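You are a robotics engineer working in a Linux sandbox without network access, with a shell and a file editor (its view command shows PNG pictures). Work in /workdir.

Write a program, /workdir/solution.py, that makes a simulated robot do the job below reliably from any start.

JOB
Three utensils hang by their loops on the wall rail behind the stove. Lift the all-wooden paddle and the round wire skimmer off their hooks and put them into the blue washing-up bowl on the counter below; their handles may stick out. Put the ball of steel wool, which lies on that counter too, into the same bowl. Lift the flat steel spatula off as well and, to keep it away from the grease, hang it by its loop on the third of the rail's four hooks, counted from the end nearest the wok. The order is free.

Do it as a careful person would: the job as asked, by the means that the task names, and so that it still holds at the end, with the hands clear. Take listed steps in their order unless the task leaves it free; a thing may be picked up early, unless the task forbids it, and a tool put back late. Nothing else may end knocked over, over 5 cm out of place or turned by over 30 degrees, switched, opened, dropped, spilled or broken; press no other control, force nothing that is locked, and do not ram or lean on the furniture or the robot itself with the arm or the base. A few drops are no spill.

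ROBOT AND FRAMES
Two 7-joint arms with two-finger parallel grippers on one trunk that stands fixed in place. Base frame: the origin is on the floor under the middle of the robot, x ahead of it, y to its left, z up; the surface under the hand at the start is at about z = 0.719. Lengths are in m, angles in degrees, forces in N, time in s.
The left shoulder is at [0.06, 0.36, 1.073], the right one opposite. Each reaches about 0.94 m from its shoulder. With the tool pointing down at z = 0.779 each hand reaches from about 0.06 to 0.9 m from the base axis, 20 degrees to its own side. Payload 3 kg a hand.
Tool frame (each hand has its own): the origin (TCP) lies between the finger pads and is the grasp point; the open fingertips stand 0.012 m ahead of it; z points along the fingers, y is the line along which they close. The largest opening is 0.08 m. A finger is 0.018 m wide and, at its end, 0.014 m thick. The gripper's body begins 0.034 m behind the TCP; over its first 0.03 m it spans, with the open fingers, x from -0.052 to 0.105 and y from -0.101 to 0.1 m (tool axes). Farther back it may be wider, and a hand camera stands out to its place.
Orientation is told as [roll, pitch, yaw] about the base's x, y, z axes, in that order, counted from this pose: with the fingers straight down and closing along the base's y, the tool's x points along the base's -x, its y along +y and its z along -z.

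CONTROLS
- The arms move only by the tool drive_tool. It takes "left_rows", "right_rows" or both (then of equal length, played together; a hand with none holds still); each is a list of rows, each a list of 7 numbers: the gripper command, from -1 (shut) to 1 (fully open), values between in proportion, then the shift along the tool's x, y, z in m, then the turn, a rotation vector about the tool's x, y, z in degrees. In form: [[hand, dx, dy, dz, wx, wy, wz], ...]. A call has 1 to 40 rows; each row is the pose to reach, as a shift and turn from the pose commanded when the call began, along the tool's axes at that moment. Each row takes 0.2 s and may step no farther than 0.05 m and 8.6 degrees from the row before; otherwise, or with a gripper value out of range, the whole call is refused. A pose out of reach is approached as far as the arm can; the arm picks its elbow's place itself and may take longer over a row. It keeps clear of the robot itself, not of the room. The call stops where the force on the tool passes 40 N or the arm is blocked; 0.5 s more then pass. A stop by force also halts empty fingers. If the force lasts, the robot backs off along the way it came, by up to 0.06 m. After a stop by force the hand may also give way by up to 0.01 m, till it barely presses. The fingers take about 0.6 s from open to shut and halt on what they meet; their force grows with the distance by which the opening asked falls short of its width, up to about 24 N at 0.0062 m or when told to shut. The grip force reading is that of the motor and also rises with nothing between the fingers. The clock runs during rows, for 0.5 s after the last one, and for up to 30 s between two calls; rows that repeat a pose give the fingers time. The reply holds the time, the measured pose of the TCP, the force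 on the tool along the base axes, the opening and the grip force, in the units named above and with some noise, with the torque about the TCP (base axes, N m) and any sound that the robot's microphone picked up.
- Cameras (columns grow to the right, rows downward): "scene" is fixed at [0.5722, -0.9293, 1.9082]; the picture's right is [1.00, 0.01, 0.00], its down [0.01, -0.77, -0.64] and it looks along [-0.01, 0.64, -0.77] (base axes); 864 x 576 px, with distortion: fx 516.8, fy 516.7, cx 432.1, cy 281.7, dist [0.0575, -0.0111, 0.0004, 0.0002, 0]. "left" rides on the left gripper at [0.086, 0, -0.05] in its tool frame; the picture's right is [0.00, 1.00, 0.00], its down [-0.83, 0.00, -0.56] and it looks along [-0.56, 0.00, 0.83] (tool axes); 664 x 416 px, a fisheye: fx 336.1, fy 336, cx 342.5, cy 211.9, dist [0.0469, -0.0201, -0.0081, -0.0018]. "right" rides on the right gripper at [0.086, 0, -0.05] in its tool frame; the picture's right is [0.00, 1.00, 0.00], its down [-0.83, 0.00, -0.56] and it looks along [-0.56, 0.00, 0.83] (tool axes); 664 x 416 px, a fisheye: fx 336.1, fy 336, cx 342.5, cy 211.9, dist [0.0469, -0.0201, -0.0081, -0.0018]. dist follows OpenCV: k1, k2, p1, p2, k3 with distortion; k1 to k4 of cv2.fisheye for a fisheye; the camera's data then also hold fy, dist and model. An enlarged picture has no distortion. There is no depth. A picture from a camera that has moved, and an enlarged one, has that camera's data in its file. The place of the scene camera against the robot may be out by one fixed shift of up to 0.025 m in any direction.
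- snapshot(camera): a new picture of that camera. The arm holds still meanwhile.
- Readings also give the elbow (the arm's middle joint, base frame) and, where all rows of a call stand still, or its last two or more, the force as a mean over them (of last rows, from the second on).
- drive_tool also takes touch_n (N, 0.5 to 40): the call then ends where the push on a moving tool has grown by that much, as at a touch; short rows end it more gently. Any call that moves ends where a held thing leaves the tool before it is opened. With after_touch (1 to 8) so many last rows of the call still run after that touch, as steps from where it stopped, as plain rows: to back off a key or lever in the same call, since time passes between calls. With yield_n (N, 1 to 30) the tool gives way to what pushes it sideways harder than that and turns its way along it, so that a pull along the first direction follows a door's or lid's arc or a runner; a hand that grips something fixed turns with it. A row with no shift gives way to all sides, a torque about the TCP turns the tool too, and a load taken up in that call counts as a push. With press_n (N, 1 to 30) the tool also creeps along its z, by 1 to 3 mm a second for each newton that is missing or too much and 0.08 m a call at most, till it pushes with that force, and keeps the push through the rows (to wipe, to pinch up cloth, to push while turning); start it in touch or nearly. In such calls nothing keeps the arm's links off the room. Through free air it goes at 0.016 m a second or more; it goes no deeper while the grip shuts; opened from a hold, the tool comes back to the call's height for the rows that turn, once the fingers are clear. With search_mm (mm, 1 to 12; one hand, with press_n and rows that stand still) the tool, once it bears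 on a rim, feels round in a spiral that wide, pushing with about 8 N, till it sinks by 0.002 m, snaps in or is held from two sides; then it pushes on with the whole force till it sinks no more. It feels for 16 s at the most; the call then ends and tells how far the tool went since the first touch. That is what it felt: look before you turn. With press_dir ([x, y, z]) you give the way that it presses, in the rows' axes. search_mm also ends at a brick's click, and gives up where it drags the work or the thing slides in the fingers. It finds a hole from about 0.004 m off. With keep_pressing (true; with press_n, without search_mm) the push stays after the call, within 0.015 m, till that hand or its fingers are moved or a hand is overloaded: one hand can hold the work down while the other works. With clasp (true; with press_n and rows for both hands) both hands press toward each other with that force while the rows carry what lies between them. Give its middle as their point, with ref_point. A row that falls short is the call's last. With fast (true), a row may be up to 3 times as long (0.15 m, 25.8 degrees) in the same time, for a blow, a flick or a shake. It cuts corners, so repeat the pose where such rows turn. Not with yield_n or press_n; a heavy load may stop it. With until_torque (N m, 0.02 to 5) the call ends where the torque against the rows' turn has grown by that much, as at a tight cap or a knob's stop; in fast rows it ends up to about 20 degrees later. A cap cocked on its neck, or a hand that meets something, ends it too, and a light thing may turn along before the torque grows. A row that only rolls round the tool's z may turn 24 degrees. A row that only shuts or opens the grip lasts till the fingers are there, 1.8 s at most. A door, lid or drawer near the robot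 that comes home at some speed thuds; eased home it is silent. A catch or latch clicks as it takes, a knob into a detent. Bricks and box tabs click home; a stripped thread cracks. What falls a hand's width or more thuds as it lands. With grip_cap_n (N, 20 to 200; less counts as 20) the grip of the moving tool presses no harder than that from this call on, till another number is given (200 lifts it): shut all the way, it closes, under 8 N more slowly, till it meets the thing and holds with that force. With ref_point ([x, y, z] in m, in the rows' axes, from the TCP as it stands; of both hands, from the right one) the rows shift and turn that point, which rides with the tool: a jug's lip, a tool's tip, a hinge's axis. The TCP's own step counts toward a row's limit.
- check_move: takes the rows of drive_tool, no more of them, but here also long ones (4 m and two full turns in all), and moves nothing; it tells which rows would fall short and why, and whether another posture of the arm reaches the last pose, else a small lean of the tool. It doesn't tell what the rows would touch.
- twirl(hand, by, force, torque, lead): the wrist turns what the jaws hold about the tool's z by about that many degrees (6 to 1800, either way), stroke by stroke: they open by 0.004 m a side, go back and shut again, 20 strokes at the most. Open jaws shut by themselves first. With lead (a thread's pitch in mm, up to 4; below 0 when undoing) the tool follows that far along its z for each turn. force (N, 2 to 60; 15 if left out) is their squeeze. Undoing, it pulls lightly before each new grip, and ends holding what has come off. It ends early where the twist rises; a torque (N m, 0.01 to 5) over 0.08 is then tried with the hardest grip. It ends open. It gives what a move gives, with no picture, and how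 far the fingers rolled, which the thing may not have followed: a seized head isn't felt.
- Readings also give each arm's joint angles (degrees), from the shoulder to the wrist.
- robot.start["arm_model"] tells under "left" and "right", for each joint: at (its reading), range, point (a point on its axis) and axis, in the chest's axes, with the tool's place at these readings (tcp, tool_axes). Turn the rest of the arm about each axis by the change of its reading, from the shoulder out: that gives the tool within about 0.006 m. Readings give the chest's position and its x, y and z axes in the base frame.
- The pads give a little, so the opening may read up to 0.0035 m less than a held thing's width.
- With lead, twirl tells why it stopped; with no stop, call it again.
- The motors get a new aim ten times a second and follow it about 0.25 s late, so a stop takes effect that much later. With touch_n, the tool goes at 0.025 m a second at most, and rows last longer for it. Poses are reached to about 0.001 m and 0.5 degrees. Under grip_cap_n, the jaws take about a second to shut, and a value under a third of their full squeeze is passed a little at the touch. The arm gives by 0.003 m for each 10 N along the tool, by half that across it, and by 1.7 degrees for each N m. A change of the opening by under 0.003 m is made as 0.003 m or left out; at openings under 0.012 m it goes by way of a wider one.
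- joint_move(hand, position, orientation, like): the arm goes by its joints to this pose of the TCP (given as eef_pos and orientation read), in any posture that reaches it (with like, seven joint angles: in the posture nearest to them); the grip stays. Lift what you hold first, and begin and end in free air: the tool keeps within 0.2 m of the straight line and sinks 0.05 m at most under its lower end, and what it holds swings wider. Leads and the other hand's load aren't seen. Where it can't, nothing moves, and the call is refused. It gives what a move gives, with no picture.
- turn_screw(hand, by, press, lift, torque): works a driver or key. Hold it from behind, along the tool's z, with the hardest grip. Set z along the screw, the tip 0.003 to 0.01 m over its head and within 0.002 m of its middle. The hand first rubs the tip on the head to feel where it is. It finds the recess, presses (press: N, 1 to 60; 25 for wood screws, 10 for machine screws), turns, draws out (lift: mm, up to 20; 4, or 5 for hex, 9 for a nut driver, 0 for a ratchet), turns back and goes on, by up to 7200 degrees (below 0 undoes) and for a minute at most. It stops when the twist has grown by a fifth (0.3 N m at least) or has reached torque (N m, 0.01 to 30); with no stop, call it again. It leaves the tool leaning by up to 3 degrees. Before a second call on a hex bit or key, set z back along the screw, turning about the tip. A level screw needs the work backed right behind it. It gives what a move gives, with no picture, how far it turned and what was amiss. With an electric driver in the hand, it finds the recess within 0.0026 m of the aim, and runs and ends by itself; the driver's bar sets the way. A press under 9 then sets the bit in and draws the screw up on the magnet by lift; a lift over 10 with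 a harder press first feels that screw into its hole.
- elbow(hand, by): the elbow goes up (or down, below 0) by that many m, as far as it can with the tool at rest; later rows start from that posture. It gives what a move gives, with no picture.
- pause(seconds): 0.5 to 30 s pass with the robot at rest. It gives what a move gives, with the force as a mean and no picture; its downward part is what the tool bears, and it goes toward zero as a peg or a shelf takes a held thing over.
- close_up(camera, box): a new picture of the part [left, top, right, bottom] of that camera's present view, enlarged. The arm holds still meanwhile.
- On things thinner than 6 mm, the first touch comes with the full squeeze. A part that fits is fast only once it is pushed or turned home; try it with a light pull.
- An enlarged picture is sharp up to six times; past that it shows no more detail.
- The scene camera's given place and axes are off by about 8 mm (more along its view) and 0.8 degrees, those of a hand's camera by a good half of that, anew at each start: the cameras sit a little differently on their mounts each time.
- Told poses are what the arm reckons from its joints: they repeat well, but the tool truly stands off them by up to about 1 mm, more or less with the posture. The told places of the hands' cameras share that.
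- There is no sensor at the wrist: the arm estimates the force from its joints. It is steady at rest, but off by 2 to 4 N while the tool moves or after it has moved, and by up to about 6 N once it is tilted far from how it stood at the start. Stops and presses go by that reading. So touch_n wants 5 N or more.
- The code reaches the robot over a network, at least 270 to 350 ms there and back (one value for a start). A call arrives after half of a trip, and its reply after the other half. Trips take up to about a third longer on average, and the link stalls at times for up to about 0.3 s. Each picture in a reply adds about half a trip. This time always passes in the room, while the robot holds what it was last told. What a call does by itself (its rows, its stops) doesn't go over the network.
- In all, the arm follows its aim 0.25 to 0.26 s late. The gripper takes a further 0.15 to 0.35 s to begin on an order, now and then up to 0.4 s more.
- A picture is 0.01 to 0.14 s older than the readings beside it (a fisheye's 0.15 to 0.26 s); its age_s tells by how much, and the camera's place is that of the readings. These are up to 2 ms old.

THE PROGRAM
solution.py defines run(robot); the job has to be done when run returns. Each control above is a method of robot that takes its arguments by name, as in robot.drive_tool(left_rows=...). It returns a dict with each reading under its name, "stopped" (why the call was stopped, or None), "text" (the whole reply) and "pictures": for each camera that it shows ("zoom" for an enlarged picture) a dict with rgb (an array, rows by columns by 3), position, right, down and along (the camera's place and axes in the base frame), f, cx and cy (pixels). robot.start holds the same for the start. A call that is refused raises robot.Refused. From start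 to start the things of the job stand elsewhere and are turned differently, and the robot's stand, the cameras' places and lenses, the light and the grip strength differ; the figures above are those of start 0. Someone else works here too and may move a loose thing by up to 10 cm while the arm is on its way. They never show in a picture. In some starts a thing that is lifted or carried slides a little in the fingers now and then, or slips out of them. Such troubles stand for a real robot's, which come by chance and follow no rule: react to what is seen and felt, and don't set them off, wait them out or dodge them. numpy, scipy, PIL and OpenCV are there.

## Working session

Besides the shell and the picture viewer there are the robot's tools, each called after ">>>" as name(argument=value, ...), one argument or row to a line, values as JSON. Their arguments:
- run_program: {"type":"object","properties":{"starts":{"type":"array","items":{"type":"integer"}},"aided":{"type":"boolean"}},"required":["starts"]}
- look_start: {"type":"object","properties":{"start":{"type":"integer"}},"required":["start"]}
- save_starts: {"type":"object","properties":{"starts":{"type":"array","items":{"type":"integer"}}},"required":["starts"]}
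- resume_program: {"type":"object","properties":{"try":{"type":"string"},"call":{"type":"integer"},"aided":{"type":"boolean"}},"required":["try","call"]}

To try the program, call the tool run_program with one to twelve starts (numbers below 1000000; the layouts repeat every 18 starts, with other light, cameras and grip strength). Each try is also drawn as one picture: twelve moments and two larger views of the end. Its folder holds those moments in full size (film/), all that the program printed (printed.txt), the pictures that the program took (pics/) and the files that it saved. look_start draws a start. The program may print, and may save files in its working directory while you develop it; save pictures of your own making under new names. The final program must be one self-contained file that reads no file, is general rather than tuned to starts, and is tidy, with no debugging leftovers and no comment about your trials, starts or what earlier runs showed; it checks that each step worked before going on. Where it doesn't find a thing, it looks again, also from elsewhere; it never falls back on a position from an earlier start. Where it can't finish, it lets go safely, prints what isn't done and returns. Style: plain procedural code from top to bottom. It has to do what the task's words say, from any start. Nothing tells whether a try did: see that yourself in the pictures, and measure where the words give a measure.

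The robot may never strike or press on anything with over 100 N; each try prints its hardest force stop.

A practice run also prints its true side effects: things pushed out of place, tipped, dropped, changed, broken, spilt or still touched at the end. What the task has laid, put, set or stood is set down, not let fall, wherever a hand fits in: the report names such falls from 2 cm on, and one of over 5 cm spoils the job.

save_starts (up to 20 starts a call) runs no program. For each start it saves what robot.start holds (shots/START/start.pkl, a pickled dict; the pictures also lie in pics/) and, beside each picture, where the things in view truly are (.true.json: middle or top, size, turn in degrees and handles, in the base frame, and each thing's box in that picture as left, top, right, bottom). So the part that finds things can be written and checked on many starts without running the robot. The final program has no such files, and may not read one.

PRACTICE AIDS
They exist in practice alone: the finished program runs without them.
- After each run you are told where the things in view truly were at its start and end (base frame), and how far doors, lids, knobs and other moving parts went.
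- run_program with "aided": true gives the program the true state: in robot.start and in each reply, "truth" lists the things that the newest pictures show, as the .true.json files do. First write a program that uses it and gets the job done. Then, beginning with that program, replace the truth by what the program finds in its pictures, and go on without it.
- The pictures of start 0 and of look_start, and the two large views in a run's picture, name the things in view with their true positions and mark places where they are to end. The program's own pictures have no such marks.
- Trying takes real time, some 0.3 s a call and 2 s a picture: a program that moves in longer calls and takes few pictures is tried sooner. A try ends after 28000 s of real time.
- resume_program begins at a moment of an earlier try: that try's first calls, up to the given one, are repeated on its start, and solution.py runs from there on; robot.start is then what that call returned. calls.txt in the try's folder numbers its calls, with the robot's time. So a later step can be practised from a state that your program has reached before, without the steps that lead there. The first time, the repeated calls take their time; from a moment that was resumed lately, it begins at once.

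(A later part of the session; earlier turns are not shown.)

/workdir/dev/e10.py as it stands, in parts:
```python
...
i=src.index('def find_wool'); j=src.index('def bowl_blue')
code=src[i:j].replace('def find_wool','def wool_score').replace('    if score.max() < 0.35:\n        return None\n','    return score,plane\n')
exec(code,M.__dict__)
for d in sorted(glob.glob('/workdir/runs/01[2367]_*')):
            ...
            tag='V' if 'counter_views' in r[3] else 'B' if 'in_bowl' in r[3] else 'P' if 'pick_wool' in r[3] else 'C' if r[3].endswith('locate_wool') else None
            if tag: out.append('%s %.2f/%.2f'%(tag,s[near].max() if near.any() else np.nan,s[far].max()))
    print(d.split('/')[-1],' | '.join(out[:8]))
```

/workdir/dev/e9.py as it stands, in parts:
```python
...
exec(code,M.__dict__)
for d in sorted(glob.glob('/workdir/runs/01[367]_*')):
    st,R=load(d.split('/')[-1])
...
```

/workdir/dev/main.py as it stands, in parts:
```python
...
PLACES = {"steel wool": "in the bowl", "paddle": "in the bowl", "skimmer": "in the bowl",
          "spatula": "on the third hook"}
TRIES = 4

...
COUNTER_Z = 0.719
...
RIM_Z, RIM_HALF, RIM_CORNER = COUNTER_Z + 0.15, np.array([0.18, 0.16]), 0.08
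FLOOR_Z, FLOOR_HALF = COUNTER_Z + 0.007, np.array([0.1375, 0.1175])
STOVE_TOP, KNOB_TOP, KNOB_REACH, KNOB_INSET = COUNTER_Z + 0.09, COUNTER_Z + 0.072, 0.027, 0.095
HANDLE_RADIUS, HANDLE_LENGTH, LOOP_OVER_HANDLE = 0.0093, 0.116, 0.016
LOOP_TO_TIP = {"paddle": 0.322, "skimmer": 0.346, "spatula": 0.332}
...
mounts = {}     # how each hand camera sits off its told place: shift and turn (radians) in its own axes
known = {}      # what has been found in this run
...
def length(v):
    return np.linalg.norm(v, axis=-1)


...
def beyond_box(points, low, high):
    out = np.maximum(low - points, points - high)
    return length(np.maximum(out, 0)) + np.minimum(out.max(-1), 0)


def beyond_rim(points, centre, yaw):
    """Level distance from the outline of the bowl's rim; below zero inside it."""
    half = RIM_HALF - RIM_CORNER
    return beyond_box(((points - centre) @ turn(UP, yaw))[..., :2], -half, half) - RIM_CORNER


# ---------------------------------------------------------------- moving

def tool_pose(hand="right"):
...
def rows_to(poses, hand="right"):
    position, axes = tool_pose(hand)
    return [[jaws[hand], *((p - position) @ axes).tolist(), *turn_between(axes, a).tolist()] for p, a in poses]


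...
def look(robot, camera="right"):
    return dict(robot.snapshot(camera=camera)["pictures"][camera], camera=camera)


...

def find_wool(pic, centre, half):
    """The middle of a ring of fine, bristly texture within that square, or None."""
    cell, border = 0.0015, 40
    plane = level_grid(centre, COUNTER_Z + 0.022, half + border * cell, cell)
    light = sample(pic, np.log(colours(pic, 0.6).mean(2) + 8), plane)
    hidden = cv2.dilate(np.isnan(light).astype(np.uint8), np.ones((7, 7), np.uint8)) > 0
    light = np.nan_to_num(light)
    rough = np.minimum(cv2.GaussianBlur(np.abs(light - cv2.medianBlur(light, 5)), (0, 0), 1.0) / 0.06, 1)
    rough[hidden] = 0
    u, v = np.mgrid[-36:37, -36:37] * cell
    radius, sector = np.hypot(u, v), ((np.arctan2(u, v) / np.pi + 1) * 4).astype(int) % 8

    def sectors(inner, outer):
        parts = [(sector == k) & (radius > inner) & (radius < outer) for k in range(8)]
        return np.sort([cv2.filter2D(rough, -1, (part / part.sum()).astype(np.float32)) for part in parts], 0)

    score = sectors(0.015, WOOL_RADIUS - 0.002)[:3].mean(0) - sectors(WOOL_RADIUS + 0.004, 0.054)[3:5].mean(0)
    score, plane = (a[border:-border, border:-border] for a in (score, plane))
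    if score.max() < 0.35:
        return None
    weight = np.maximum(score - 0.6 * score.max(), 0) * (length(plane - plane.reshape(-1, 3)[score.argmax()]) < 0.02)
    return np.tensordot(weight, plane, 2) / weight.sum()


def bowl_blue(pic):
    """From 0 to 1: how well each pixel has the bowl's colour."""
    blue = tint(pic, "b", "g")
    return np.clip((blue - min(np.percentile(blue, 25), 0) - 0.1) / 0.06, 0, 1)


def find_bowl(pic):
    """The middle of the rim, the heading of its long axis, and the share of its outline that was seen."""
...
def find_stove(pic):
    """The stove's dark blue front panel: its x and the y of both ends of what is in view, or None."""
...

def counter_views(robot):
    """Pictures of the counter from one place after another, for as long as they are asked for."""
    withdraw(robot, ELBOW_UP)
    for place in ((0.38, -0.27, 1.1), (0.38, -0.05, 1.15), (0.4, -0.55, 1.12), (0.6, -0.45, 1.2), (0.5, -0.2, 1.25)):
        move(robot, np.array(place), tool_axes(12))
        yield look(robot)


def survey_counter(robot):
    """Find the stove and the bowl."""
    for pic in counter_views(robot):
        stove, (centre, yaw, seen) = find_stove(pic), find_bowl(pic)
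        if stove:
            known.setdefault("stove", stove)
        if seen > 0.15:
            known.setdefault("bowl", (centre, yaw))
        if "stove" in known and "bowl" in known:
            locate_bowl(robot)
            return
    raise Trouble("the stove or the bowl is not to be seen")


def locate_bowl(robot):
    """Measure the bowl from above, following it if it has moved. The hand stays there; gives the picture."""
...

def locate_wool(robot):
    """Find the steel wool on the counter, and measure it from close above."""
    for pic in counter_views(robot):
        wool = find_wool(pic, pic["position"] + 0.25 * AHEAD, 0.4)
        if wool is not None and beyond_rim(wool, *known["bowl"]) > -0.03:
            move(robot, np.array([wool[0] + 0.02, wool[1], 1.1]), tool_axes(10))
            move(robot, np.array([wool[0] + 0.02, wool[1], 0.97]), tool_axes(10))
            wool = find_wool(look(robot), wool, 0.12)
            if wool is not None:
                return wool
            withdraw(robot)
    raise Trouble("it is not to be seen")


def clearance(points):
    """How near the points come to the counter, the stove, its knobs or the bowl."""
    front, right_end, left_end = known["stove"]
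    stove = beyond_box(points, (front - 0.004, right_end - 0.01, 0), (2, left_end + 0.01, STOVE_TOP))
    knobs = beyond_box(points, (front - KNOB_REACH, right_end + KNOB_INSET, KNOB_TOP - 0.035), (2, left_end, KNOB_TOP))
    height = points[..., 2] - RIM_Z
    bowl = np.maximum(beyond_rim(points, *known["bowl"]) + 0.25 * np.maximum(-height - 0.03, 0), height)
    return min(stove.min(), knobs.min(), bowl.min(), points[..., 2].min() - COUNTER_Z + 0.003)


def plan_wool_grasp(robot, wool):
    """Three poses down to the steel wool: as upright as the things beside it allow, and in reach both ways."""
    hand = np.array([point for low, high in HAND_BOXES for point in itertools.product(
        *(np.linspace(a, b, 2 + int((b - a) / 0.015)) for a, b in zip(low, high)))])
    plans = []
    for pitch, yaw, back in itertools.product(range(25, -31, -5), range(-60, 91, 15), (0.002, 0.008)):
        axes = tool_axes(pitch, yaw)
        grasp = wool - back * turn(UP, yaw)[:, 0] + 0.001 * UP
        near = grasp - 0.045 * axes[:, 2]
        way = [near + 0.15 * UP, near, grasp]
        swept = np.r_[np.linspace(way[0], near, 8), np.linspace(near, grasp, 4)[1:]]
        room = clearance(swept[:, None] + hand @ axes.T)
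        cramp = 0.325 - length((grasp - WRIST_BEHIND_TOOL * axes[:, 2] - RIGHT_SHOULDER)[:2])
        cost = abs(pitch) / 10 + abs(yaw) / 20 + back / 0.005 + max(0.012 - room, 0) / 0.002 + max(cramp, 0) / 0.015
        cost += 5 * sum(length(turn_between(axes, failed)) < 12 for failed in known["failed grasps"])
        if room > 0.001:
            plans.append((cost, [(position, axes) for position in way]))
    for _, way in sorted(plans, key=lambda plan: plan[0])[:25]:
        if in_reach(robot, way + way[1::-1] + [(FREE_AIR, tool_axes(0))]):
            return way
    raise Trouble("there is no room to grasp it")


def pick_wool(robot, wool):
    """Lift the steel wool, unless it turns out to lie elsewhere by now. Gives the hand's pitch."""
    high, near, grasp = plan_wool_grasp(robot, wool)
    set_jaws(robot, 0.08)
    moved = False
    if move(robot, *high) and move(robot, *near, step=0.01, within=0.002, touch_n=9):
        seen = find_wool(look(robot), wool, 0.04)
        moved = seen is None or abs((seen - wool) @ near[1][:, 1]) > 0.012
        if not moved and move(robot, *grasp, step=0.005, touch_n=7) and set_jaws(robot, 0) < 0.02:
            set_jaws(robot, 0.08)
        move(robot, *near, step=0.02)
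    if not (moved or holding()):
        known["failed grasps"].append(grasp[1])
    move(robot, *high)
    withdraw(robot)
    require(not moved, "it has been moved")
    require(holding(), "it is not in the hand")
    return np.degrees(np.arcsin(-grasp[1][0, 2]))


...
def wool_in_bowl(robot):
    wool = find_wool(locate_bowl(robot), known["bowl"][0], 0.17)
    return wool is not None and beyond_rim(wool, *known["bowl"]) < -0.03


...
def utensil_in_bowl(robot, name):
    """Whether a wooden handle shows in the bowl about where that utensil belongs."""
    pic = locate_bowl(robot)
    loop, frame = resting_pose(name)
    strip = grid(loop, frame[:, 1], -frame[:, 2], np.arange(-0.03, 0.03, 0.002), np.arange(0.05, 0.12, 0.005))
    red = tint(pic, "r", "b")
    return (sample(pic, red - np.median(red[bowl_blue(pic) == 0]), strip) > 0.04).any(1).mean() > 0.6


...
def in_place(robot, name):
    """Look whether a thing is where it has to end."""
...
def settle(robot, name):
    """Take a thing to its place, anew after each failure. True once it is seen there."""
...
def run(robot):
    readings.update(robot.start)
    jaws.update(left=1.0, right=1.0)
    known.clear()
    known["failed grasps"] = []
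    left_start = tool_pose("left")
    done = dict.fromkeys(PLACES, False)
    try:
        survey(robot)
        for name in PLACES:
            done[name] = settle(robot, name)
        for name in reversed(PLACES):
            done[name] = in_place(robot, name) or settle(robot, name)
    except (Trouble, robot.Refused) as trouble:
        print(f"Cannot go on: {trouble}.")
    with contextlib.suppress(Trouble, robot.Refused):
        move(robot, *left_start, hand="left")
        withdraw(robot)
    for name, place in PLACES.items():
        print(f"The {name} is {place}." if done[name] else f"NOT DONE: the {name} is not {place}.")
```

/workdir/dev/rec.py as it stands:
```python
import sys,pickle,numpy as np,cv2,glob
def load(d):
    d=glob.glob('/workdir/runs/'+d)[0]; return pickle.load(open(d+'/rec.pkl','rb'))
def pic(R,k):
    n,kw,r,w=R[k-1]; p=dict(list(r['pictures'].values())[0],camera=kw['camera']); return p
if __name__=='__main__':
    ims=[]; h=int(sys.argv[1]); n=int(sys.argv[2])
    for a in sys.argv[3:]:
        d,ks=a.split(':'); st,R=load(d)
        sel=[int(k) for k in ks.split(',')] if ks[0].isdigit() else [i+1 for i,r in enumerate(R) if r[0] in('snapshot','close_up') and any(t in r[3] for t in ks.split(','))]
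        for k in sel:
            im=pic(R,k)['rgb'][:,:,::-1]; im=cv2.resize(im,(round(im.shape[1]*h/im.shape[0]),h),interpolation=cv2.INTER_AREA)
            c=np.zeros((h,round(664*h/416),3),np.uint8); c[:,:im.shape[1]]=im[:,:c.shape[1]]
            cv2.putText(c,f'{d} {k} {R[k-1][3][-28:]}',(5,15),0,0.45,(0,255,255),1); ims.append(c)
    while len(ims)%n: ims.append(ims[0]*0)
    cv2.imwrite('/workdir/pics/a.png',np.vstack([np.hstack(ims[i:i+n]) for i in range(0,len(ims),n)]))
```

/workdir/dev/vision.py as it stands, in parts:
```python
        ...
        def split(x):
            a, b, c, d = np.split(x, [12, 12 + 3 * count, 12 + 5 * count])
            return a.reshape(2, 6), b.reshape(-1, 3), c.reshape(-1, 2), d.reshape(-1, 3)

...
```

View /workdir/pics/b.png

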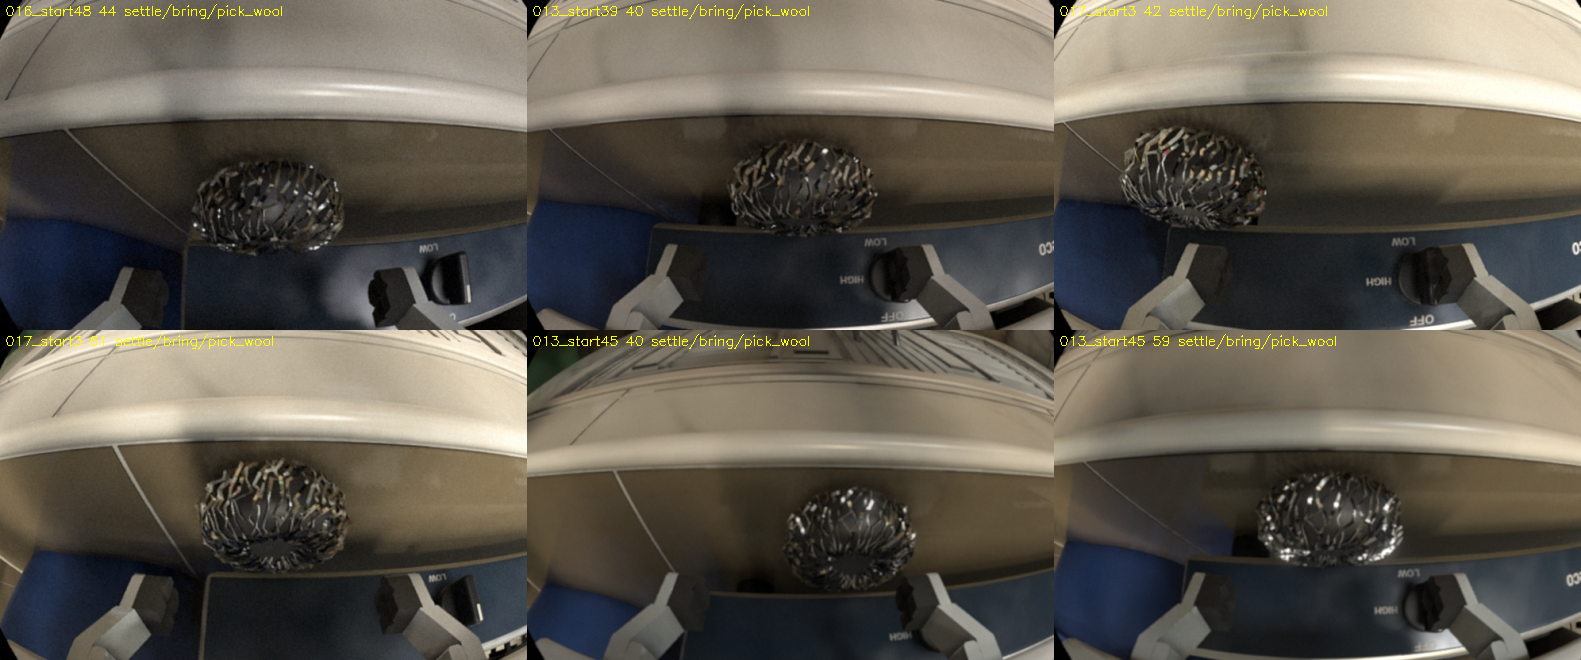

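View /workdir/pics/a.png

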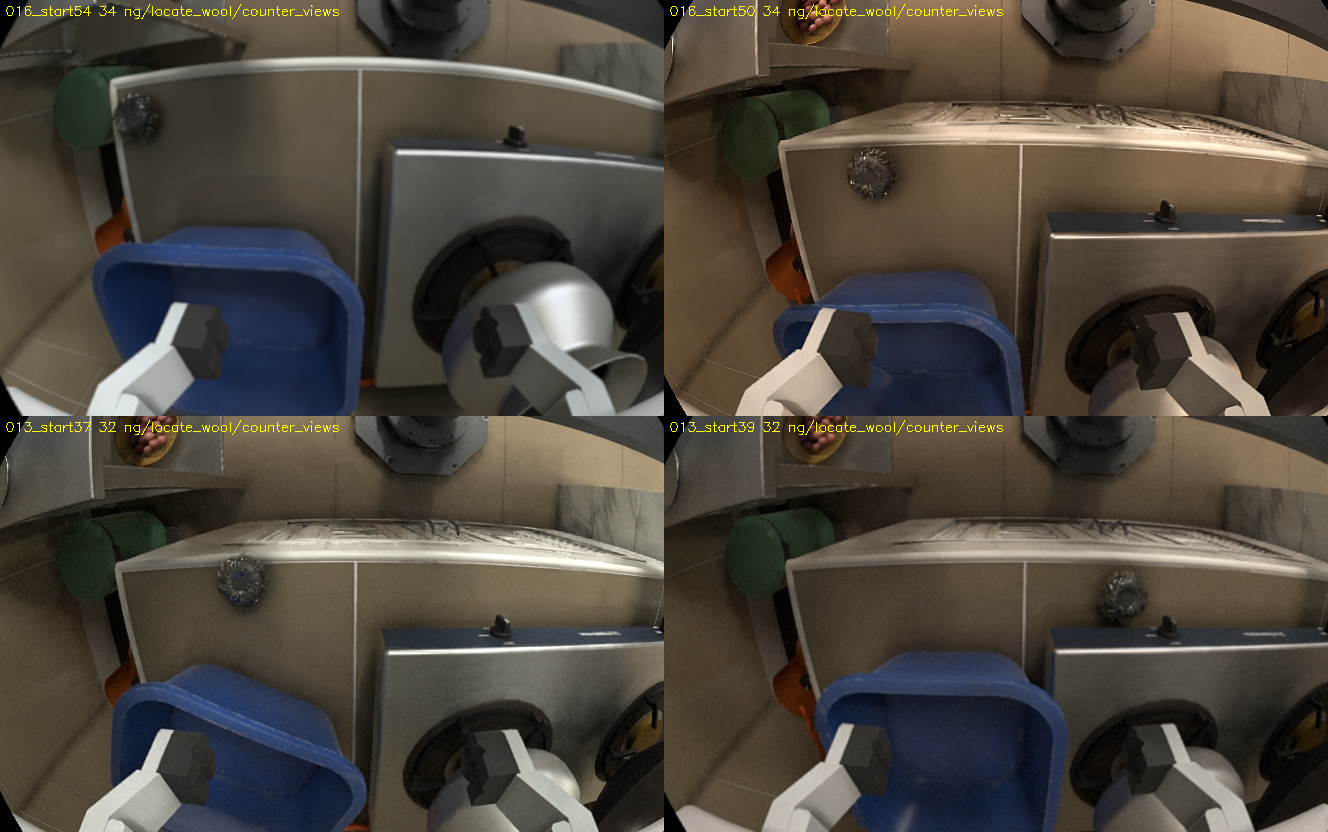

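```bash
cd /workdir/dev; cp main.py main_v2.py; python - <<'EOF'
s=open('main.py').read()
def rep(a,b):
    global s
    assert s.count(a)==1,(s.count(a),a)
    s=s.replace(a,b)
rep('''def find_wool(pic, centre, half):
    """The middle of a ring of fine, bristly texture within that square, or None."""
''','''def find_wool(pic, centre, half, least=0.22, in_bowl=False):
    """The middle of a ring of bristly texture in that square, on the open counter or in the bowl; or None."""
''')
rep('''    if score.max() < 0.35:
        return None
''','''    score = score * (beyond_rim(plane, *known["bowl"]) < -0.03 if in_bowl else clearance(plane) > 0)
    if score.max() < least:
        return None
''')
old=s[s.index('def clearance(points):'):s.index('def plan_wool_grasp')]
s=s.replace(old,'')
new='''def clearance(points):
    """How near each point comes to the counter, the stove, its knobs or the bowl."""
    front, right_end, left_end = known["stove"]
    stove = beyond_box(points, (front - 0.004, right_end - 0.01, 0), (2, left_end + 0.01, STOVE_TOP))
    knobs = beyond_box(points, (front - KNOB_REACH, right_end + KNOB_INSET, KNOB_TOP - 0.035), (2, left_end, KNOB_TOP))
    height = points[..., 2] - RIM_Z
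    bowl = np.maximum(beyond_rim(points, *known["bowl"]) + 0.25 * np.maximum(-height - 0.03, 0), height)
    return np.min([stove, knobs, bowl, points[..., 2] - COUNTER_Z + 0.003], axis=0)


'''
rep('# ---------------------------------------------------------------- moving\n', new+'# ---------------------------------------------------------------- moving\n')
rep('room = clearance(swept[:, None] + hand @ axes.T)','room = clearance(swept[:, None] + hand @ axes.T).min()')
rep('''        if wool is not None and beyond_rim(wool, *known["bowl"]) > -0.03:
''','''        if wool is not None:
''')
rep('wool = find_wool(look(robot), wool, 0.12)','wool = find_wool(look(robot), wool, 0.12, least=0.4)')
rep('''    wool = find_wool(locate_bowl(robot), known["bowl"][0], 0.17)
    return wool is not None and beyond_rim(wool, *known["bowl"]) < -0.03
''','''    pic = locate_bowl(robot)
    return find_wool(pic, known["bowl"][0], 0.17, least=0.25, in_bowl=True) is not None
''')
rep('''        for name in reversed(PLACES):
            done[name] = in_place(robot, name) or settle(robot, name)
''','''        for name in ("paddle", "skimmer"):
            done[name] = in_place(robot, name)
''')
rep('TRIES = 4','TRIES = 6')
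open('main.py','w').write(s)
EOF
cat > e11.py <<'EOF'
import glob,re,numpy as np,cv2,sys
import main as M
from rec import load,pic
src=open('main.py').read()
i=src.index('def find_wool'); j=src.index('def bowl_blue')
code=src[i:j].replace('def find_wool','def wool_score').replace('    if score.max() < least:\n        return None\n','    return score,plane\n')
exec(code,M.__dict__)
T={}
for d in sorted(glob.glob('/workdir/runs/01[367]_*')):
    st,R=load(d.split('/')[-1])
    M.mounts.update(left=np.zeros(6),right=np.zeros(6)); M.known.clear()
    out=[]; w=None
    for k,r in enumerate(R):
        for o in (r[2].get('truth') or []):
            if 'scourer' in o['name']: w=np.array(o['centre'])
        if r[0]=='snapshot' and 'survey_counter' in r[3]:
            p=pic(R,k+1); sv=M.find_stove(p); c,y,sc=M.find_bowl(p)
            if sv: M.known.setdefault('stove',sv)
            if sc>0.15: M.known['bowl']=c,y
        if r[0]=='snapshot' and ('wool' in r[3]) and 'stove' in M.known:
            tag='V' if 'counter_views' in r[3] else 'B' if 'in_bowl' in r[3] else 'P' if 'pick_wool' in r[3] else 'C' if r[3].endswith('locate_wool') else None
            if not tag: continue
            p=pic(R,k+1)
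            s,pl=M.wool_score(p,p['position']+0.25*M.AHEAD*(tag=='V'),0.4 if tag=='V' else 0.2,in_bowl=tag=='B')
            near=M.length((pl-w)[...,:2])<0.02; far=M.length((pl-w)[...,:2])>0.06
            out.append('%s %.2f/%.2f'%(tag,s[near].max() if near.any() else np.nan,s[far].max()))
            if tag=='V' and s[far].max()>0.33: out.append(str(pl[far][s[far].argmax()][:2].round(2)))
    print(d.split('/')[-1],' | '.join(out[:11]))
EOF
python e11.py
```

```text
013_start36 V 0.63/0.15 | C 0.69/0.24 | P 0.50/0.30 | B -0.00/0.15 | V 0.71/0.24 | C 0.65/0.24 | P 0.55/0.23 | B 0.60/0.12 | B 0.54/0.26
013_start37 V 0.69/0.42 | [ 0.21 -0.52] | C 0.79/0.13 | P 0.74/0.16 | B 0.64/0.08 | B 0.49/0.24
013_start38 V 0.50/0.16 | C 0.70/0.07 | P 0.50/0.09 | B 0.67/0.05 | B 0.59/0.39
013_start39 V 0.49/0.33 | [ 0.21 -0.52] | C 0.72/0.16 | P 0.43/0.14 | B 0.63/0.07 | B 0.57/0.30
013_start40 V 0.59/0.21 | C 0.71/0.17 | P 0.65/0.31 | B 0.53/0.09 | B 0.42/0.22
013_start41 V 0.51/0.20 | C 0.60/0.20 | P 0.51/0.11 | B 0.52/0.09 | B 0.56/0.26
013_start42 V 0.64/0.30 | C 0.70/0.20 | P 0.60/0.25 | B -0.00/0.10 | V 0.63/0.26 | C 0.71/0.22 | P 0.53/0.13 | B 0.59/0.09 | B 0.54/0.27
013_start43 V 0.72/0.20 | C 0.68/0.16 | P 0.79/0.16 | B 0.82/0.05 | B 0.63/0.35
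013_start44 V 0.70/0.21 | C 0.83/0.26 | P 0.78/0.18 | B 0.59/0.05 | B 0.57/0.33
013_start45 V 0.60/0.16 | C 0.73/0.27 | P 0.59/0.16 | B nan/0.05 | V 0.59/0.17 | C 0.80/0.20 | P 0.45/0.13 | B 0.46/0.04 | B 0.46/0.38
013_start46 V 0.61/0.19 | C 0.69/0.24 | P 0.77/0.23 | B 0.58/0.08 | B 0.55/0.30
013_start47 V 0.65/0.16 | C 0.80/0.16 | P 0.82/0.26 | B 0.71/0.06 | B 0.59/0.29
016_start48 V 0.57/0.25 | C 0.64/0.23 | P 0.36/0.07 | B 0.50/0.08 | B 0.49/0.17
016_start49 V 0.66/0.14 | C 0.70/0.12 | P 0.83/0.26 | B 0.61/0.05 | B 0.65/0.38
016_start50 V 0.70/0.49 | [ 0.21 -0.52] | C 0.85/0.17 | P 0.85/0.33 | B 0.71/0.04 | B 0.68/0.29
016_start51 V 0.66/0.19 | C 0.75/0.23 | P 0.50/0.24 | B 0.72/0.03 | B 0.66/0.32
016_start52 V 0.68/0.16 | C 0.83/0.12 | P 0.85/0.23 | B 0.54/0.07 | B 0.61/0.31
016_start53 V 0.60/0.20 | C 0.81/0.10 | P 0.76/0.12 | B 0.67/0.06 | B 0.50/0.34
016_start54 V 0.41/0.17 | C 0.82/0.19 | P 0.73/0.21 | B 0.46/0.02 | B 0.50/0.28
016_start60 V 0.80/0.21 | C 0.87/0.15 | P 0.85/0.35 | B 0.79/0.04 | B 0.69/0.29
016_start61 V 0.62/0.18 | C 0.67/0.21 | P 0.61/0.34 | B 0.59/0.06 | B 0.55/0.33
016_start62 V 0.68/0.28 | C 0.71/0.22 | P 0.65/0.24 | B 0.54/0.09 | B 0.55/0.29
016_start63 V 0.62/0.15 | C 0.75/0.18 | P 0.68/0.25 | B 0.59/0.05 | B 0.53/0.33
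016_start64 V 0.62/0.17 | C 0.61/0.19 | P 0.75/0.35 | B 0.47/0.08 | B 0.43/0.26
017_start0 V 0.60/0.16 | C 0.70/0.25 | P 0.63/0.26 | B 0.61/0.11 | B 0.48/0.37
017_start1 V 0.72/0.38 | [ 0.22 -0.52] | C 0.86/0.12 | P 0.84/0.15 | B 0.62/0.04 | B 0.54/0.35
017_start10 V 0.54/0.19 | C 0.58/0.22 | P 0.66/0.35 | B 0.38/0.06 | B 0.33/0.22 | V 0.00/0.18 | V -0.00/0.16 | V 0.00/0.21 | V 0.00/0.16 | V 0.00/0.10 | B 0.32/0.23
017_start11 V 0.77/0.22 | C 0.78/0.20 | P 0.77/0.18 | B 0.69/0.11 | B 0.72/0.08
017_start2 V 0.50/0.20 | C 0.70/0.09 | P 0.55/0.05 | B 0.63/0.09 | B 0.58/0.29
017_start3 V 0.59/0.40 | [ 0.21 -0.52] | C 0.76/0.14 | P 0.39/0.24 | B -0.00/0.10 | V 0.63/0.37 | [ 0.21 -0.52] | C 0.74/0.12 | P 0.53/0.10 | B 0.67/0.08 | B 0.39/0.20
017_start4 V 0.72/0.19 | C 0.75/0.19 | P 0.72/0.31 | B 0.57/0.11 | B 0.56/0.32
017_start5 V 0.62/0.19 | C 0.69/0.20 | P 0.63/0.06 | B -0.00/0.04 | V 0.65/0.22 | C 0.72/0.16 | P 0.64/0.16 | B 0.78/0.02 | B 0.65/0.37
017_start6 V 0.68/0.17 | C 0.76/0.14 | P 0.77/0.26 | B 0.58/0.06 | B 0.53/0.29
017_start7 V 0.61/0.20 | C 0.59/0.25 | P 0.64/0.30 | B 0.67/0.11 | B 0.49/0.23
017_start8 V 0.68/0.20 | C 0.81/0.21 | P 0.71/0.18 | B 0.50/0.07 | B 0.47/0.26
017_start9 V 0.62/0.18 | C 0.64/0.20 | P 0.58/0.23 | B 0.51/0.13 | B 0.24/0.23 | V -0.00/0.20 | V -0.00/0.23 | V 0.00/0.24 | V -0.00/0.20 | V 0.00/0.08 | B 0.21/0.21
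```

```bash
cd /workdir; python - <<'EOF'
import glob,re
import numpy as np
for d in sorted(glob.glob('runs/01[2367]_*')):
    t=open(d+'/log.txt').read()
    m=re.search(r'find_stove \(np.float64\(([\d.]+)\)',t)
    ws=re.findall(r'find_wool .*\(\[([-\d.]+), ([-\d.]+), ([-\d.]+)\]',t)
    if m: print('%.3f:%s'%(float(m[1]),','.join(sorted({'%.3f'%(float(w[0])-float(m[1])) for w in ws if float(w[0])<float(m[1])+0.05}))),end='  ')
EOF
```

```text
0.430:-0.070  0.484:-0.049,-0.054  0.434:-0.028,-0.058  0.432:-0.004,-0.031  0.384:-0.072  0.380:-0.062  0.382:-0.040,0.037  0.482:-0.069  0.432:-0.058  0.484:-0.047  0.434:-0.059  0.432:-0.042  0.382:-0.022,-0.048  0.380:-0.068  0.382:-0.015  0.382:-0.048,-0.063  0.382:-0.064  0.434:-0.060  0.434:-0.038  0.430:-0.070  0.484:-0.054  0.380:-0.061  0.432:-0.056  0.432:-0.004  0.380:-0.038  0.390:-0.056  0.380:-0.068  0.380:-0.013  0.380:-0.061  0.384:-0.066  0.380:-0.038  0.486:-0.073  0.384:-0.066  0.434:-0.060  0.430:-0.056  0.482:-0.045,-0.051  0.432:-0.057  0.436:-0.046,-0.067  0.380:-0.046  0.380:-0.068  0.382:-0.015  0.380:-0.061  
```

```bash
cd /workdir/dev; python - <<'EOF'
s=open('main.py').read()
def rep(a,b):
    global s
    assert s.count(a)==1,(s.count(a),a)
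    s=s.replace(a,b)
rep('''def find_wool(pic, centre, half, least=0.22, in_bowl=False):
    """The middle of a ring of bristly texture in that square, on the open counter or in the bowl; or None."""
''','''def on_open_counter(points):
    return (clearance(points) > 0) & (points[..., 0] > known["stove"][0] - STOVE_SETBACK)


def within_bowl(points):
    return beyond_rim(points, *known["bowl"]) < -0.03


def find_wool(pic, centre, half, where=on_open_counter, least=0.25):
    """The middle of a ring of fine, bristly texture within that square, or None."""
''')
rep('''    score = score * (beyond_rim(plane, *known["bowl"]) < -0.03 if in_bowl else clearance(plane) > 0)
''','')
rep('for a in (score, plane))','for a in (score * where(plane), plane))')
rep('''    pic = locate_bowl(robot)
    return find_wool(pic, known["bowl"][0], 0.17, least=0.25, in_bowl=True) is not None
''','''    return find_wool(locate_bowl(robot), known["bowl"][0], 0.17, within_bowl) is not None
''')
rep('''STOVE_TOP, KNOB_TOP, KNOB_REACH, KNOB_INSET = COUNTER_Z + 0.09, COUNTER_Z + 0.072, 0.027, 0.095
''','''STOVE_TOP, STOVE_SETBACK = COUNTER_Z + 0.09, 0.12
KNOB_TOP, KNOB_REACH, KNOB_INSET = COUNTER_Z + 0.072, 0.027, 0.095
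''')
rep('seen = find_wool(look(robot), wool, 0.04)','seen = find_wool(look(robot), wool, 0.04, least=0.2)')
open('main.py','w').write(s)
EOF
awk 'length>120' main.py; python -c "import main"; cd ..; cat dev/main.py dev/debug.py > solution.py; cat dev/summ.py
```

```text
import sys,re,glob
for d in sorted(sum([glob.glob('/workdir/runs/'+g) for g in sys.argv[1:]],[]),key=lambda d:(d.split('/')[-1][:3],int(d.split('start')[-1]))):
    L=open(d+'/log.txt').read().split('\n'); print('==',d.split('/')[-1],'layout',int(d.split('start')[-1])%18)
    g=[]
    for i,l in enumerate(L):
        if '> fit_rail' in l:
            n=[float(v) for v in re.findall(r'-?\d+\.\d*',' '.join(L[i:i+3]).split('({')[0])]; t=re.findall(r'\(\[([\d.-]+), ([\d.-]+), [\d.]+\], -90',L[i+2])
            if t: print('   rail err',[round(1e3*(n[3*k+j]-(float(t[0][0]),float(t[0][1])+0.13*(2-k),1.3775)[j]),1) for k in range(3) for j in range(3)])
        if 'check_grip' in l and l.startswith(' '):
            m=re.search(r"array\(\[([^\]]*)\]\), 'angle ([\d.-]+)'",l); v=[float(x) for x in m.group(1).split(',')]; g.append('%.0f/%s%s'%(1e3*(v[0]**2+v[2]**2)**.5,m.group(2),'?' if 'None' in L[i-1] else ''))
        if 'STOP' in l and 'lay_wool' not in l and 'rest_on_hook' not in l or 'SOUND' in l or 'REFUSED' in l or 'short' in l: print('   ',re.sub(r' q \[.*?\]','',l)[:230])
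        elif l and not l[0].isdigit() and not l.startswith(' ') and not re.match(r'The [a-z ]+ is (in|on) the',l): print('   !!',l[:200])
    print('   grips',' '.join(g))
```

>>> run_program(
  starts=[100,101,102,103,104,105,106,107,108,109,110,111],
  aided=false,
)

```text
start 100: the program ran to its end; ended at 279 s after 150 calls; force stops 0; side effects: none; picture: runs/018_start100/film.png
truly, at the start (base frame, m): wooden rice paddle middle [0.858, -0.42, 1.222], turned -90.0 degrees; washing up bowl middle [0.584, -0.403, 0.794], turned 81.0 degrees; noodle skimmer middle [0.859, -0.29, 1.21], turned -90.0 degrees; steel scourer middle [0.318, -0.26, 0.737], turned -28.0 degrees; wok spatula middle [0.858, -0.16, 1.217], turned -90.0 degrees; utensil peg three top [0.858, -0.42, 1.383], turned -90.0 degrees
truly, at the end (base frame, m): wooden rice paddle middle [0.612, -0.449, 0.814], turned -97.0 degrees; washing up bowl middle [0.584, -0.403, 0.794], turned 81.0 degrees; noodle skimmer middle [0.637, -0.372, 0.818], turned -103.0 degrees; steel scourer middle [0.618, -0.409, 0.741], turned -36.0 degrees; wok spatula middle [0.857, -0.42, 1.217], turned -90.0 degrees; utensil peg three top [0.858, -0.42, 1.383], turned -90.0 degrees; sticky rice pot middle [0.58, -0.055, 0.943], turned 0.0 degrees
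truly, parts that move: extractor fan switch turns from -10 (shut) to 10 (open) degrees: -10 at the start, -10 to -10 on the way, -10 at the end; right ring knob turns from 0 (shut) to 160 (open) degrees: -0 at the start, -0 to -0 on the way, -0 at the end; stove cupboard right door turns from 0 (shut) to 105 (open) degrees: 0 at the start, 0 to 0 on the way, 0 at the end
The steel wool is in the bowl.
The paddle is in the bowl.
The skimmer is in the bowl.
The spatula is on the third hook.

start 101: the program ran to its end; ended at 292 s after 151 calls; force stops 0; side effects: none; picture: runs/018_start101/film.png
truly, at the start (base frame, m): wooden rice paddle middle [0.908, -0.37, 1.222], turned -90.0 degrees; washing up bowl middle [0.657, -0.408, 0.794], turned 11.0 degrees; noodle skimmer middle [0.909, -0.24, 1.21], turned -90.0 degrees; steel scourer middle [0.374, -0.279, 0.737], turned 55.0 degrees; wok spatula middle [0.908, -0.11, 1.217], turned -90.0 degrees; utensil peg three top [0.908, -0.37, 1.383], turned -90.0 degrees
truly, at the end (base frame, m): wooden rice paddle middle [0.686, -0.445, 0.801], turned -77.0 degrees; washing up bowl middle [0.657, -0.408, 0.794], turned 11.0 degrees; noodle skimmer middle [0.68, -0.366, 0.807], turned -82.0 degrees; steel scourer middle [0.69, -0.401, 0.741], turned 65.0 degrees; wok spatula middle [0.908, -0.37, 1.217], turned -90.0 degrees; utensil peg three top [0.908, -0.37, 1.383], turned -90.0 degrees
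truly, parts that move: extractor fan switch turns from -10 (shut) to 10 (open) degrees: -10 at the start, -10 to -10 on the way, -10 at the end; right ring knob turns from 0 (shut) to 160 (open) degrees: -0 at the start, -0 to -0 on the way, -0 at the end; stove cupboard right door turns from 0 (shut) to 105 (open) degrees: 0 at the start, 0 to 0 on the way, 0 at the end
The steel wool is in the bowl.
The paddle is in the bowl.
The skimmer is in the bowl.
The spatula is on the third hook.

start 102: the program ran to its end; ended at 311 s after 157 calls; force stops 0; side effects: none; picture: runs/018_start102/film.png
truly, at the start (base frame, m): wooden rice paddle middle [0.908, -0.37, 1.222], turned -90.0 degrees; washing up bowl middle [0.641, -0.406, 0.794], turned 105.0 degrees; noodle skimmer middle [0.909, -0.24, 1.21], turned -90.0 degrees; steel scourer middle [0.396, -0.116, 0.737], turned -11.0 degrees; wok spatula middle [0.908, -0.11, 1.217], turned -90.0 degrees; utensil peg three top [0.908, -0.37, 1.383], turned -90.0 degrees
truly, at the end (base frame, m): wooden rice paddle middle [0.682, -0.436, 0.813], turned -72.0 degrees; washing up bowl middle [0.641, -0.406, 0.794], turned 105.0 degrees; noodle skimmer middle [0.664, -0.36, 0.813], turned -78.0 degrees; steel scourer middle [0.673, -0.397, 0.741], turned 4.0 degrees; wok spatula middle [0.91, -0.371, 1.217], turned -90.0 degrees; utensil peg three top [0.908, -0.37, 1.383], turned -90.0 degrees
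truly, parts that move: extractor fan switch turns from -10 (shut) to 10 (open) degrees: -10 at the start, -10 to -10 on the way, -10 at the end; right ring knob turns from 0 (shut) to 160 (open) degrees: -0 at the start, -0 to -0 on the way, -0 at the end; stove cupboard right door turns from 0 (shut) to 105 (open) degrees: 0 at the start, 0 to 0 on the way, 0 at the end
The steel wool is in the bowl.
The paddle is in the bowl.
The skimmer is in the bowl.
The spatula is on the third hook.

start 103: the program ran to its end; ended at 290 s after 151 calls; force stops 0; side effects: none; picture: runs/018_start103/film.png
truly, at the start (base frame, m): wooden rice paddle middle [0.908, -0.42, 1.222], turned -90.0 degrees; washing up bowl middle [0.653, -0.426, 0.794], turned 106.0 degrees; noodle skimmer middle [0.909, -0.29, 1.21], turned -90.0 degrees; steel scourer middle [0.36, -0.27, 0.737], turned 0.0 degrees; wok spatula middle [0.908, -0.16, 1.217], turned -90.0 degrees; utensil peg three top [0.908, -0.42, 1.383], turned -90.0 degrees
truly, at the end (base frame, m): wooden rice paddle middle [0.689, -0.461, 0.811], turned -70.0 degrees; washing up bowl middle [0.653, -0.426, 0.794], turned 106.0 degrees; noodle skimmer middle [0.675, -0.379, 0.813], turned -77.0 degrees; steel scourer middle [0.686, -0.417, 0.741], turned 16.0 degrees; wok spatula middle [0.909, -0.42, 1.217], turned -90.0 degrees; utensil peg three top [0.908, -0.42, 1.383], turned -90.0 degrees
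truly, parts that move: extractor fan switch turns from -10 (shut) to 10 (open) degrees: -10 at the start, -10 to -10 on the way, -10 at the end; right ring knob turns from 0 (shut) to 160 (open) degrees: -0 at the start, -0 to -0 on the way, -0 at the end; stove cupboard right door turns from 0 (shut) to 105 (open) degrees: 0 at the start, 0 to 0 on the way, 0 at the end
The steel wool is in the bowl.
The paddle is in the bowl.
The skimmer is in the bowl.
The spatula is on the third hook.

start 104: the program ran to its end; ended at 300 s after 151 calls; force stops 0; side effects: none; picture: runs/018_start104/film.png
truly, at the start (base frame, m): wooden rice paddle middle [0.958, -0.42, 1.222], turned -90.0 degrees; washing up bowl middle [0.718, -0.422, 0.794], turned -84.0 degrees; noodle skimmer middle [0.959, -0.29, 1.21], turned -90.0 degrees; steel scourer middle [0.43, -0.455, 0.737], turned -6.0 degrees; wok spatula middle [0.958, -0.16, 1.217], turned -90.0 degrees; utensil peg three top [0.958, -0.42, 1.383], turned -90.0 degrees
truly, at the end (base frame, m): wooden rice paddle middle [0.757, -0.46, 0.814], turned -81.0 degrees; washing up bowl middle [0.718, -0.422, 0.794], turned -84.0 degrees; noodle skimmer middle [0.748, -0.38, 0.813], turned -87.0 degrees; steel scourer middle [0.755, -0.418, 0.741], turned 0.0 degrees; wok spatula middle [0.958, -0.42, 1.217], turned -90.0 degrees; utensil peg three top [0.958, -0.42, 1.383], turned -90.0 degrees
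truly, parts that move: extractor fan switch turns from -10 (shut) to 10 (open) degrees: -10 at the start, -10 to -10 on the way, -10 at the end; right ring knob turns from 0 (shut) to 160 (open) degrees: -0 at the start, -0 to -0 on the way, -0 at the end; stove cupboard right door turns from 0 (shut) to 105 (open) degrees: 0 at the start, 0 to 0 on the way, 0 at the end
The steel wool is in the bowl.
The paddle is in the bowl.
The skimmer is in the bowl.
The spatula is on the third hook.

start 105: the program ran to its end; ended at 298 s after 151 calls; force stops 0; side effects: none; picture: runs/018_start105/film.png
truly, at the start (base frame, m): wooden rice paddle middle [0.858, -0.42, 1.222], turned -90.0 degrees; washing up bowl middle [0.54, -0.472, 0.794], turned -89.0 degrees; noodle skimmer middle [0.859, -0.29, 1.21], turned -90.0 degrees; steel scourer middle [0.319, -0.178, 0.737], turned -124.0 degrees; wok spatula middle [0.858, -0.16, 1.217], turned -90.0 degrees; utensil peg three top [0.858, -0.42, 1.383], turned -90.0 degrees
truly, at the end (base frame, m): wooden rice paddle middle [0.573, -0.51, 0.813], turned -85.0 degrees; washing up bowl middle [0.54, -0.472, 0.794], turned -89.0 degrees; noodle skimmer middle [0.573, -0.428, 0.813], turned -91.0 degrees; steel scourer middle [0.582, -0.469, 0.741], turned -125.0 degrees; wok spatula middle [0.858, -0.419, 1.217], turned -90.0 degrees; utensil peg three top [0.858, -0.42, 1.383], turned -90.0 degrees; sticky rice pot middle [0.58, -0.055, 0.943], turned 0.0 degrees
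truly, parts that move: extractor fan switch turns from -10 (shut) to 10 (open) degrees: -10 at the start, -10 to -10 on the way, -10 at the end; right ring knob turns from 0 (shut) to 160 (open) degrees: -0 at the start, -0 to -0 on the way, -0 at the end; stove cupboard right door turns from 0 (shut) to 105 (open) degrees: 0 at the start, 0 to 0 on the way, 0 at the end
The steel wool is in the bowl.
The paddle is in the bowl.
The skimmer is in the bowl.
The spatula is on the third hook.

start 106: the program ran to its end; ended at 281 s after 151 calls; force stops 0; side effects: none; picture: runs/018_start106/film.png
truly, at the start (base frame, m): wooden rice paddle middle [0.908, -0.37, 1.222], turned -90.0 degrees; washing up bowl middle [0.664, -0.331, 0.794], turned 174.0 degrees; noodle skimmer middle [0.909, -0.24, 1.21], turned -90.0 degrees; steel scourer middle [0.376, -0.338, 0.737], turned -96.0 degrees; wok spatula middle [0.908, -0.11, 1.217], turned -90.0 degrees; utensil peg three top [0.908, -0.37, 1.383], turned -90.0 degrees
truly, at the end (base frame, m): wooden rice paddle middle [0.676, -0.373, 0.8], turned -93.0 degrees; washing up bowl middle [0.664, -0.331, 0.794], turned 174.0 degrees; noodle skimmer middle [0.693, -0.296, 0.805], turned -99.0 degrees; steel scourer middle [0.695, -0.336, 0.741], turned -106.0 degrees; wok spatula middle [0.909, -0.368, 1.217], turned -90.0 degrees; utensil peg three top [0.908, -0.37, 1.383], turned -90.0 degrees
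truly, parts that move: extractor fan switch turns from -10 (shut) to 10 (open) degrees: -10 at the start, -10 to -10 on the way, -10 at the end; right ring knob turns from 0 (shut) to 160 (open) degrees: -0 at the start, -0 to -0 on the way, -0 at the end; stove cupboard right door turns from 0 (shut) to 105 (open) degrees: 0 at the start, 0 to 0 on the way, 0 at the end
The steel wool is in the bowl.
The paddle is in the bowl.
The skimmer is in the bowl.
The spatula is on the third hook.

start 107: the program ran to its end; ended at 297 s after 150 calls; force stops 0; side effects: none; picture: runs/018_start107/film.png
truly, at the start (base frame, m): wooden rice paddle middle [0.908, -0.37, 1.222], turned -90.0 degrees; washing up bowl middle [0.692, -0.382, 0.794], turned 96.0 degrees; noodle skimmer middle [0.909, -0.24, 1.21], turned -90.0 degrees; steel scourer middle [0.428, -0.31, 0.737], turned -94.0 degrees; wok spatula middle [0.908, -0.11, 1.217], turned -90.0 degrees; utensil peg three top [0.908, -0.37, 1.383], turned -90.0 degrees
truly, at the end (base frame, m): wooden rice paddle middle [0.721, -0.42, 0.811], turned -80.0 degrees; washing up bowl middle [0.692, -0.382, 0.794], turned 96.0 degrees; noodle skimmer middle [0.721, -0.338, 0.813], turned -87.0 degrees; steel scourer middle [0.726, -0.377, 0.741], turned -87.0 degrees; wok spatula middle [0.91, -0.369, 1.217], turned -90.0 degrees; utensil peg three top [0.908, -0.37, 1.383], turned -90.0 degrees
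truly, parts that move: extractor fan switch turns from -10 (shut) to 10 (open) degrees: -10 at the start, -10 to -10 on the way, -10 at the end; right ring knob turns from 0 (shut) to 160 (open) degrees: -0 at the start, -0 to -0 on the way, -0 at the end
The steel wool is in the bowl.
The paddle is in the bowl.
The skimmer is in the bowl.
The spatula is on the third hook.

start 108: the program ran to its end; ended at 294 s after 151 calls; force stops 0; side effects: none; picture: runs/018_start108/film.png
truly, at the start (base frame, m): wooden rice paddle middle [0.858, -0.42, 1.222], turned -90.0 degrees; washing up bowl middle [0.637, -0.428, 0.794], turned -91.0 degrees; noodle skimmer middle [0.859, -0.29, 1.21], turned -90.0 degrees; steel scourer middle [0.342, -0.567, 0.737], turned -148.0 degrees; wok spatula middle [0.858, -0.16, 1.217], turned -90.0 degrees; utensil peg three top [0.858, -0.42, 1.383], turned -90.0 degrees
truly, at the end (base frame, m): wooden rice paddle middle [0.672, -0.468, 0.814], turned -88.0 degrees; washing up bowl middle [0.637, -0.428, 0.794], turned -91.0 degrees; noodle skimmer middle [0.672, -0.388, 0.813], turned -94.0 degrees; steel scourer middle [0.673, -0.426, 0.741], turned -148.0 degrees; wok spatula middle [0.859, -0.421, 1.217], turned -90.0 degrees; utensil peg three top [0.858, -0.42, 1.383], turned -90.0 degrees; sticky rice pot middle [0.58, -0.055, 0.943], turned 0.0 degrees
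truly, parts that move: extractor fan switch turns from -10 (shut) to 10 (open) degrees: -10 at the start, -10 to -10 on the way, -10 at the end; right ring knob turns from 0 (shut) to 160 (open) degrees: -0 at the start, -0 to -0 on the way, -0 at the end
The steel wool is in the bowl.
The paddle is in the bowl.
The skimmer is in the bowl.
The spatula is on the third hook.

start 109: the program ran to its end; ended at 308 s after 153 calls; force stops 0; side effects: none; picture: runs/018_start109/film.png
truly, at the start (base frame, m): wooden rice paddle middle [0.958, -0.42, 1.222], turned -90.0 degrees; washing up bowl middle [0.695, -0.44, 0.794], turned -116.0 degrees; noodle skimmer middle [0.959, -0.29, 1.21], turned -90.0 degrees; steel scourer middle [0.413, -0.401, 0.737], turned -12.0 degrees; wok spatula middle [0.958, -0.16, 1.217], turned -90.0 degrees; utensil peg three top [0.958, -0.42, 1.383], turned -90.0 degrees
truly, at the end (base frame, m): wooden rice paddle middle [0.698, -0.491, 0.811], turned -113.0 degrees; washing up bowl middle [0.695, -0.44, 0.794], turned -116.0 degrees; noodle skimmer middle [0.751, -0.423, 0.816], turned -120.0 degrees; steel scourer middle [0.728, -0.455, 0.741], turned -41.0 degrees; wok spatula middle [0.955, -0.42, 1.217], turned -90.0 degrees; utensil peg three top [0.958, -0.42, 1.383], turned -90.0 degrees
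truly, parts that move: extractor fan switch turns from -10 (shut) to 10 (open) degrees: -10 at the start, -10 to -10 on the way, -10 at the end; right ring knob turns from 0 (shut) to 160 (open) degrees: -0 at the start, -0 to -0 on the way, -0 at the end; stove cupboard right door turns from 0 (shut) to 105 (open) degrees: 0 at the start, 0 to 0 on the way, 0 at the end
The steel wool is in the bowl.
The paddle is in the bowl.
The skimmer is in the bowl.
The spatula is on the third hook.

start 110: the program ran to its end; ended at 102 s after 51 calls; force stops 0; side effects: steel scourer on the floor; picture: runs/018_start110/film.png
truly, at the start (base frame, m): wooden rice paddle middle [0.908, -0.37, 1.222], turned -90.0 degrees; washing up bowl middle [0.657, -0.432, 0.794], turned -10.0 degrees; noodle skimmer middle [0.909, -0.24, 1.21], turned -90.0 degrees; steel scourer middle [0.374, -0.002, 0.737], turned 42.0 degrees; wok spatula middle [0.908, -0.11, 1.217], turned -90.0 degrees; utensil peg three top [0.908, -0.37, 1.383], turned -90.0 degrees
truly, at the end (base frame, m): wooden rice paddle middle [0.908, -0.37, 1.222], turned -90.0 degrees; washing up bowl middle [0.657, -0.432, 0.794], turned -10.0 degrees; noodle skimmer middle [0.909, -0.24, 1.21], turned -90.0 degrees; steel scourer middle [0.04, -0.277, 0.017], turned -104.0 degrees; wok spatula middle [0.908, -0.11, 1.217], turned -90.0 degrees; utensil peg three top [0.908, -0.37, 1.383], turned -90.0 degrees
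truly, parts that move: extractor fan switch turns from -10 (shut) to 10 (open) degrees: -10 at the start, -10 to -10 on the way, -10 at the end; right ring knob turns from 0 (shut) to 160 (open) degrees: -0 at the start, -0 to -0 on the way, -0 at the end; left ring knob turns from 0 (shut) to 160 (open) degrees: -0 at the start, -0 to -0 on the way, -0 at the end; stove cupboard right door turns from 0 (shut) to 105 (open) degrees: 0 at the start, 0 to 0 on the way, 0 at the end; stove cupboard left door turns from 0 (shut) to 105 (open) degrees: 0 at the start, 0 to 0 on the way, 0 at the end
The steel wool: the arm is not free.
Cannot go on: the arm is not free.
NOT DONE: the steel wool is not in the bowl.
NOT DONE: the paddle is not in the bowl.
NOT DONE: the skimmer is not in the bowl.
NOT DONE: the spatula is not on the third hook.

start 111: the program ran to its end; ended at 308 s after 153 calls; force stops 0; side effects: none; picture: runs/018_start111/film.png
truly, at the start (base frame, m): wooden rice paddle middle [0.958, -0.42, 1.222], turned -90.0 degrees; washing up bowl middle [0.67, -0.361, 0.794], turned 0.0 degrees; noodle skimmer middle [0.959, -0.29, 1.21], turned -90.0 degrees; steel scourer middle [0.437, -0.111, 0.737], turned 17.0 degrees; wok spatula middle [0.958, -0.16, 1.217], turned -90.0 degrees; utensil peg three top [0.958, -0.42, 1.383], turned -90.0 degrees
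truly, at the end (base frame, m): wooden rice paddle middle [0.688, -0.401, 0.8], turned -87.0 degrees; washing up bowl middle [0.67, -0.361, 0.794], turned 0.0 degrees; noodle skimmer middle [0.699, -0.321, 0.806], turned -93.0 degrees; steel scourer middle [0.696, -0.36, 0.741], turned 16.0 degrees; wok spatula middle [0.96, -0.418, 1.217], turned -90.0 degrees; utensil peg three top [0.958, -0.42, 1.383], turned -90.0 degrees
truly, parts that move: extractor fan switch turns from -10 (shut) to 10 (open) degrees: -10 at the start, -10 to -10 on the way, -10 at the end; right ring knob turns from 0 (shut) to 160 (open) degrees: -0 at the start, -0 to -0 on the way, -0 at the end; stove cupboard right door turns from 0 (shut) to 105 (open) degrees: 0 at the start, 0 to 0 on the way, 0 at the end; left ring knob turns from 0 (shut) to 160 (open) degrees: -0 at the start, -0 to -0 on the way, -0 at the end
The steel wool is in the bowl.
The paddle is in the bowl.
The skimmer is in the bowl.
The spatula is on the third hook.
```

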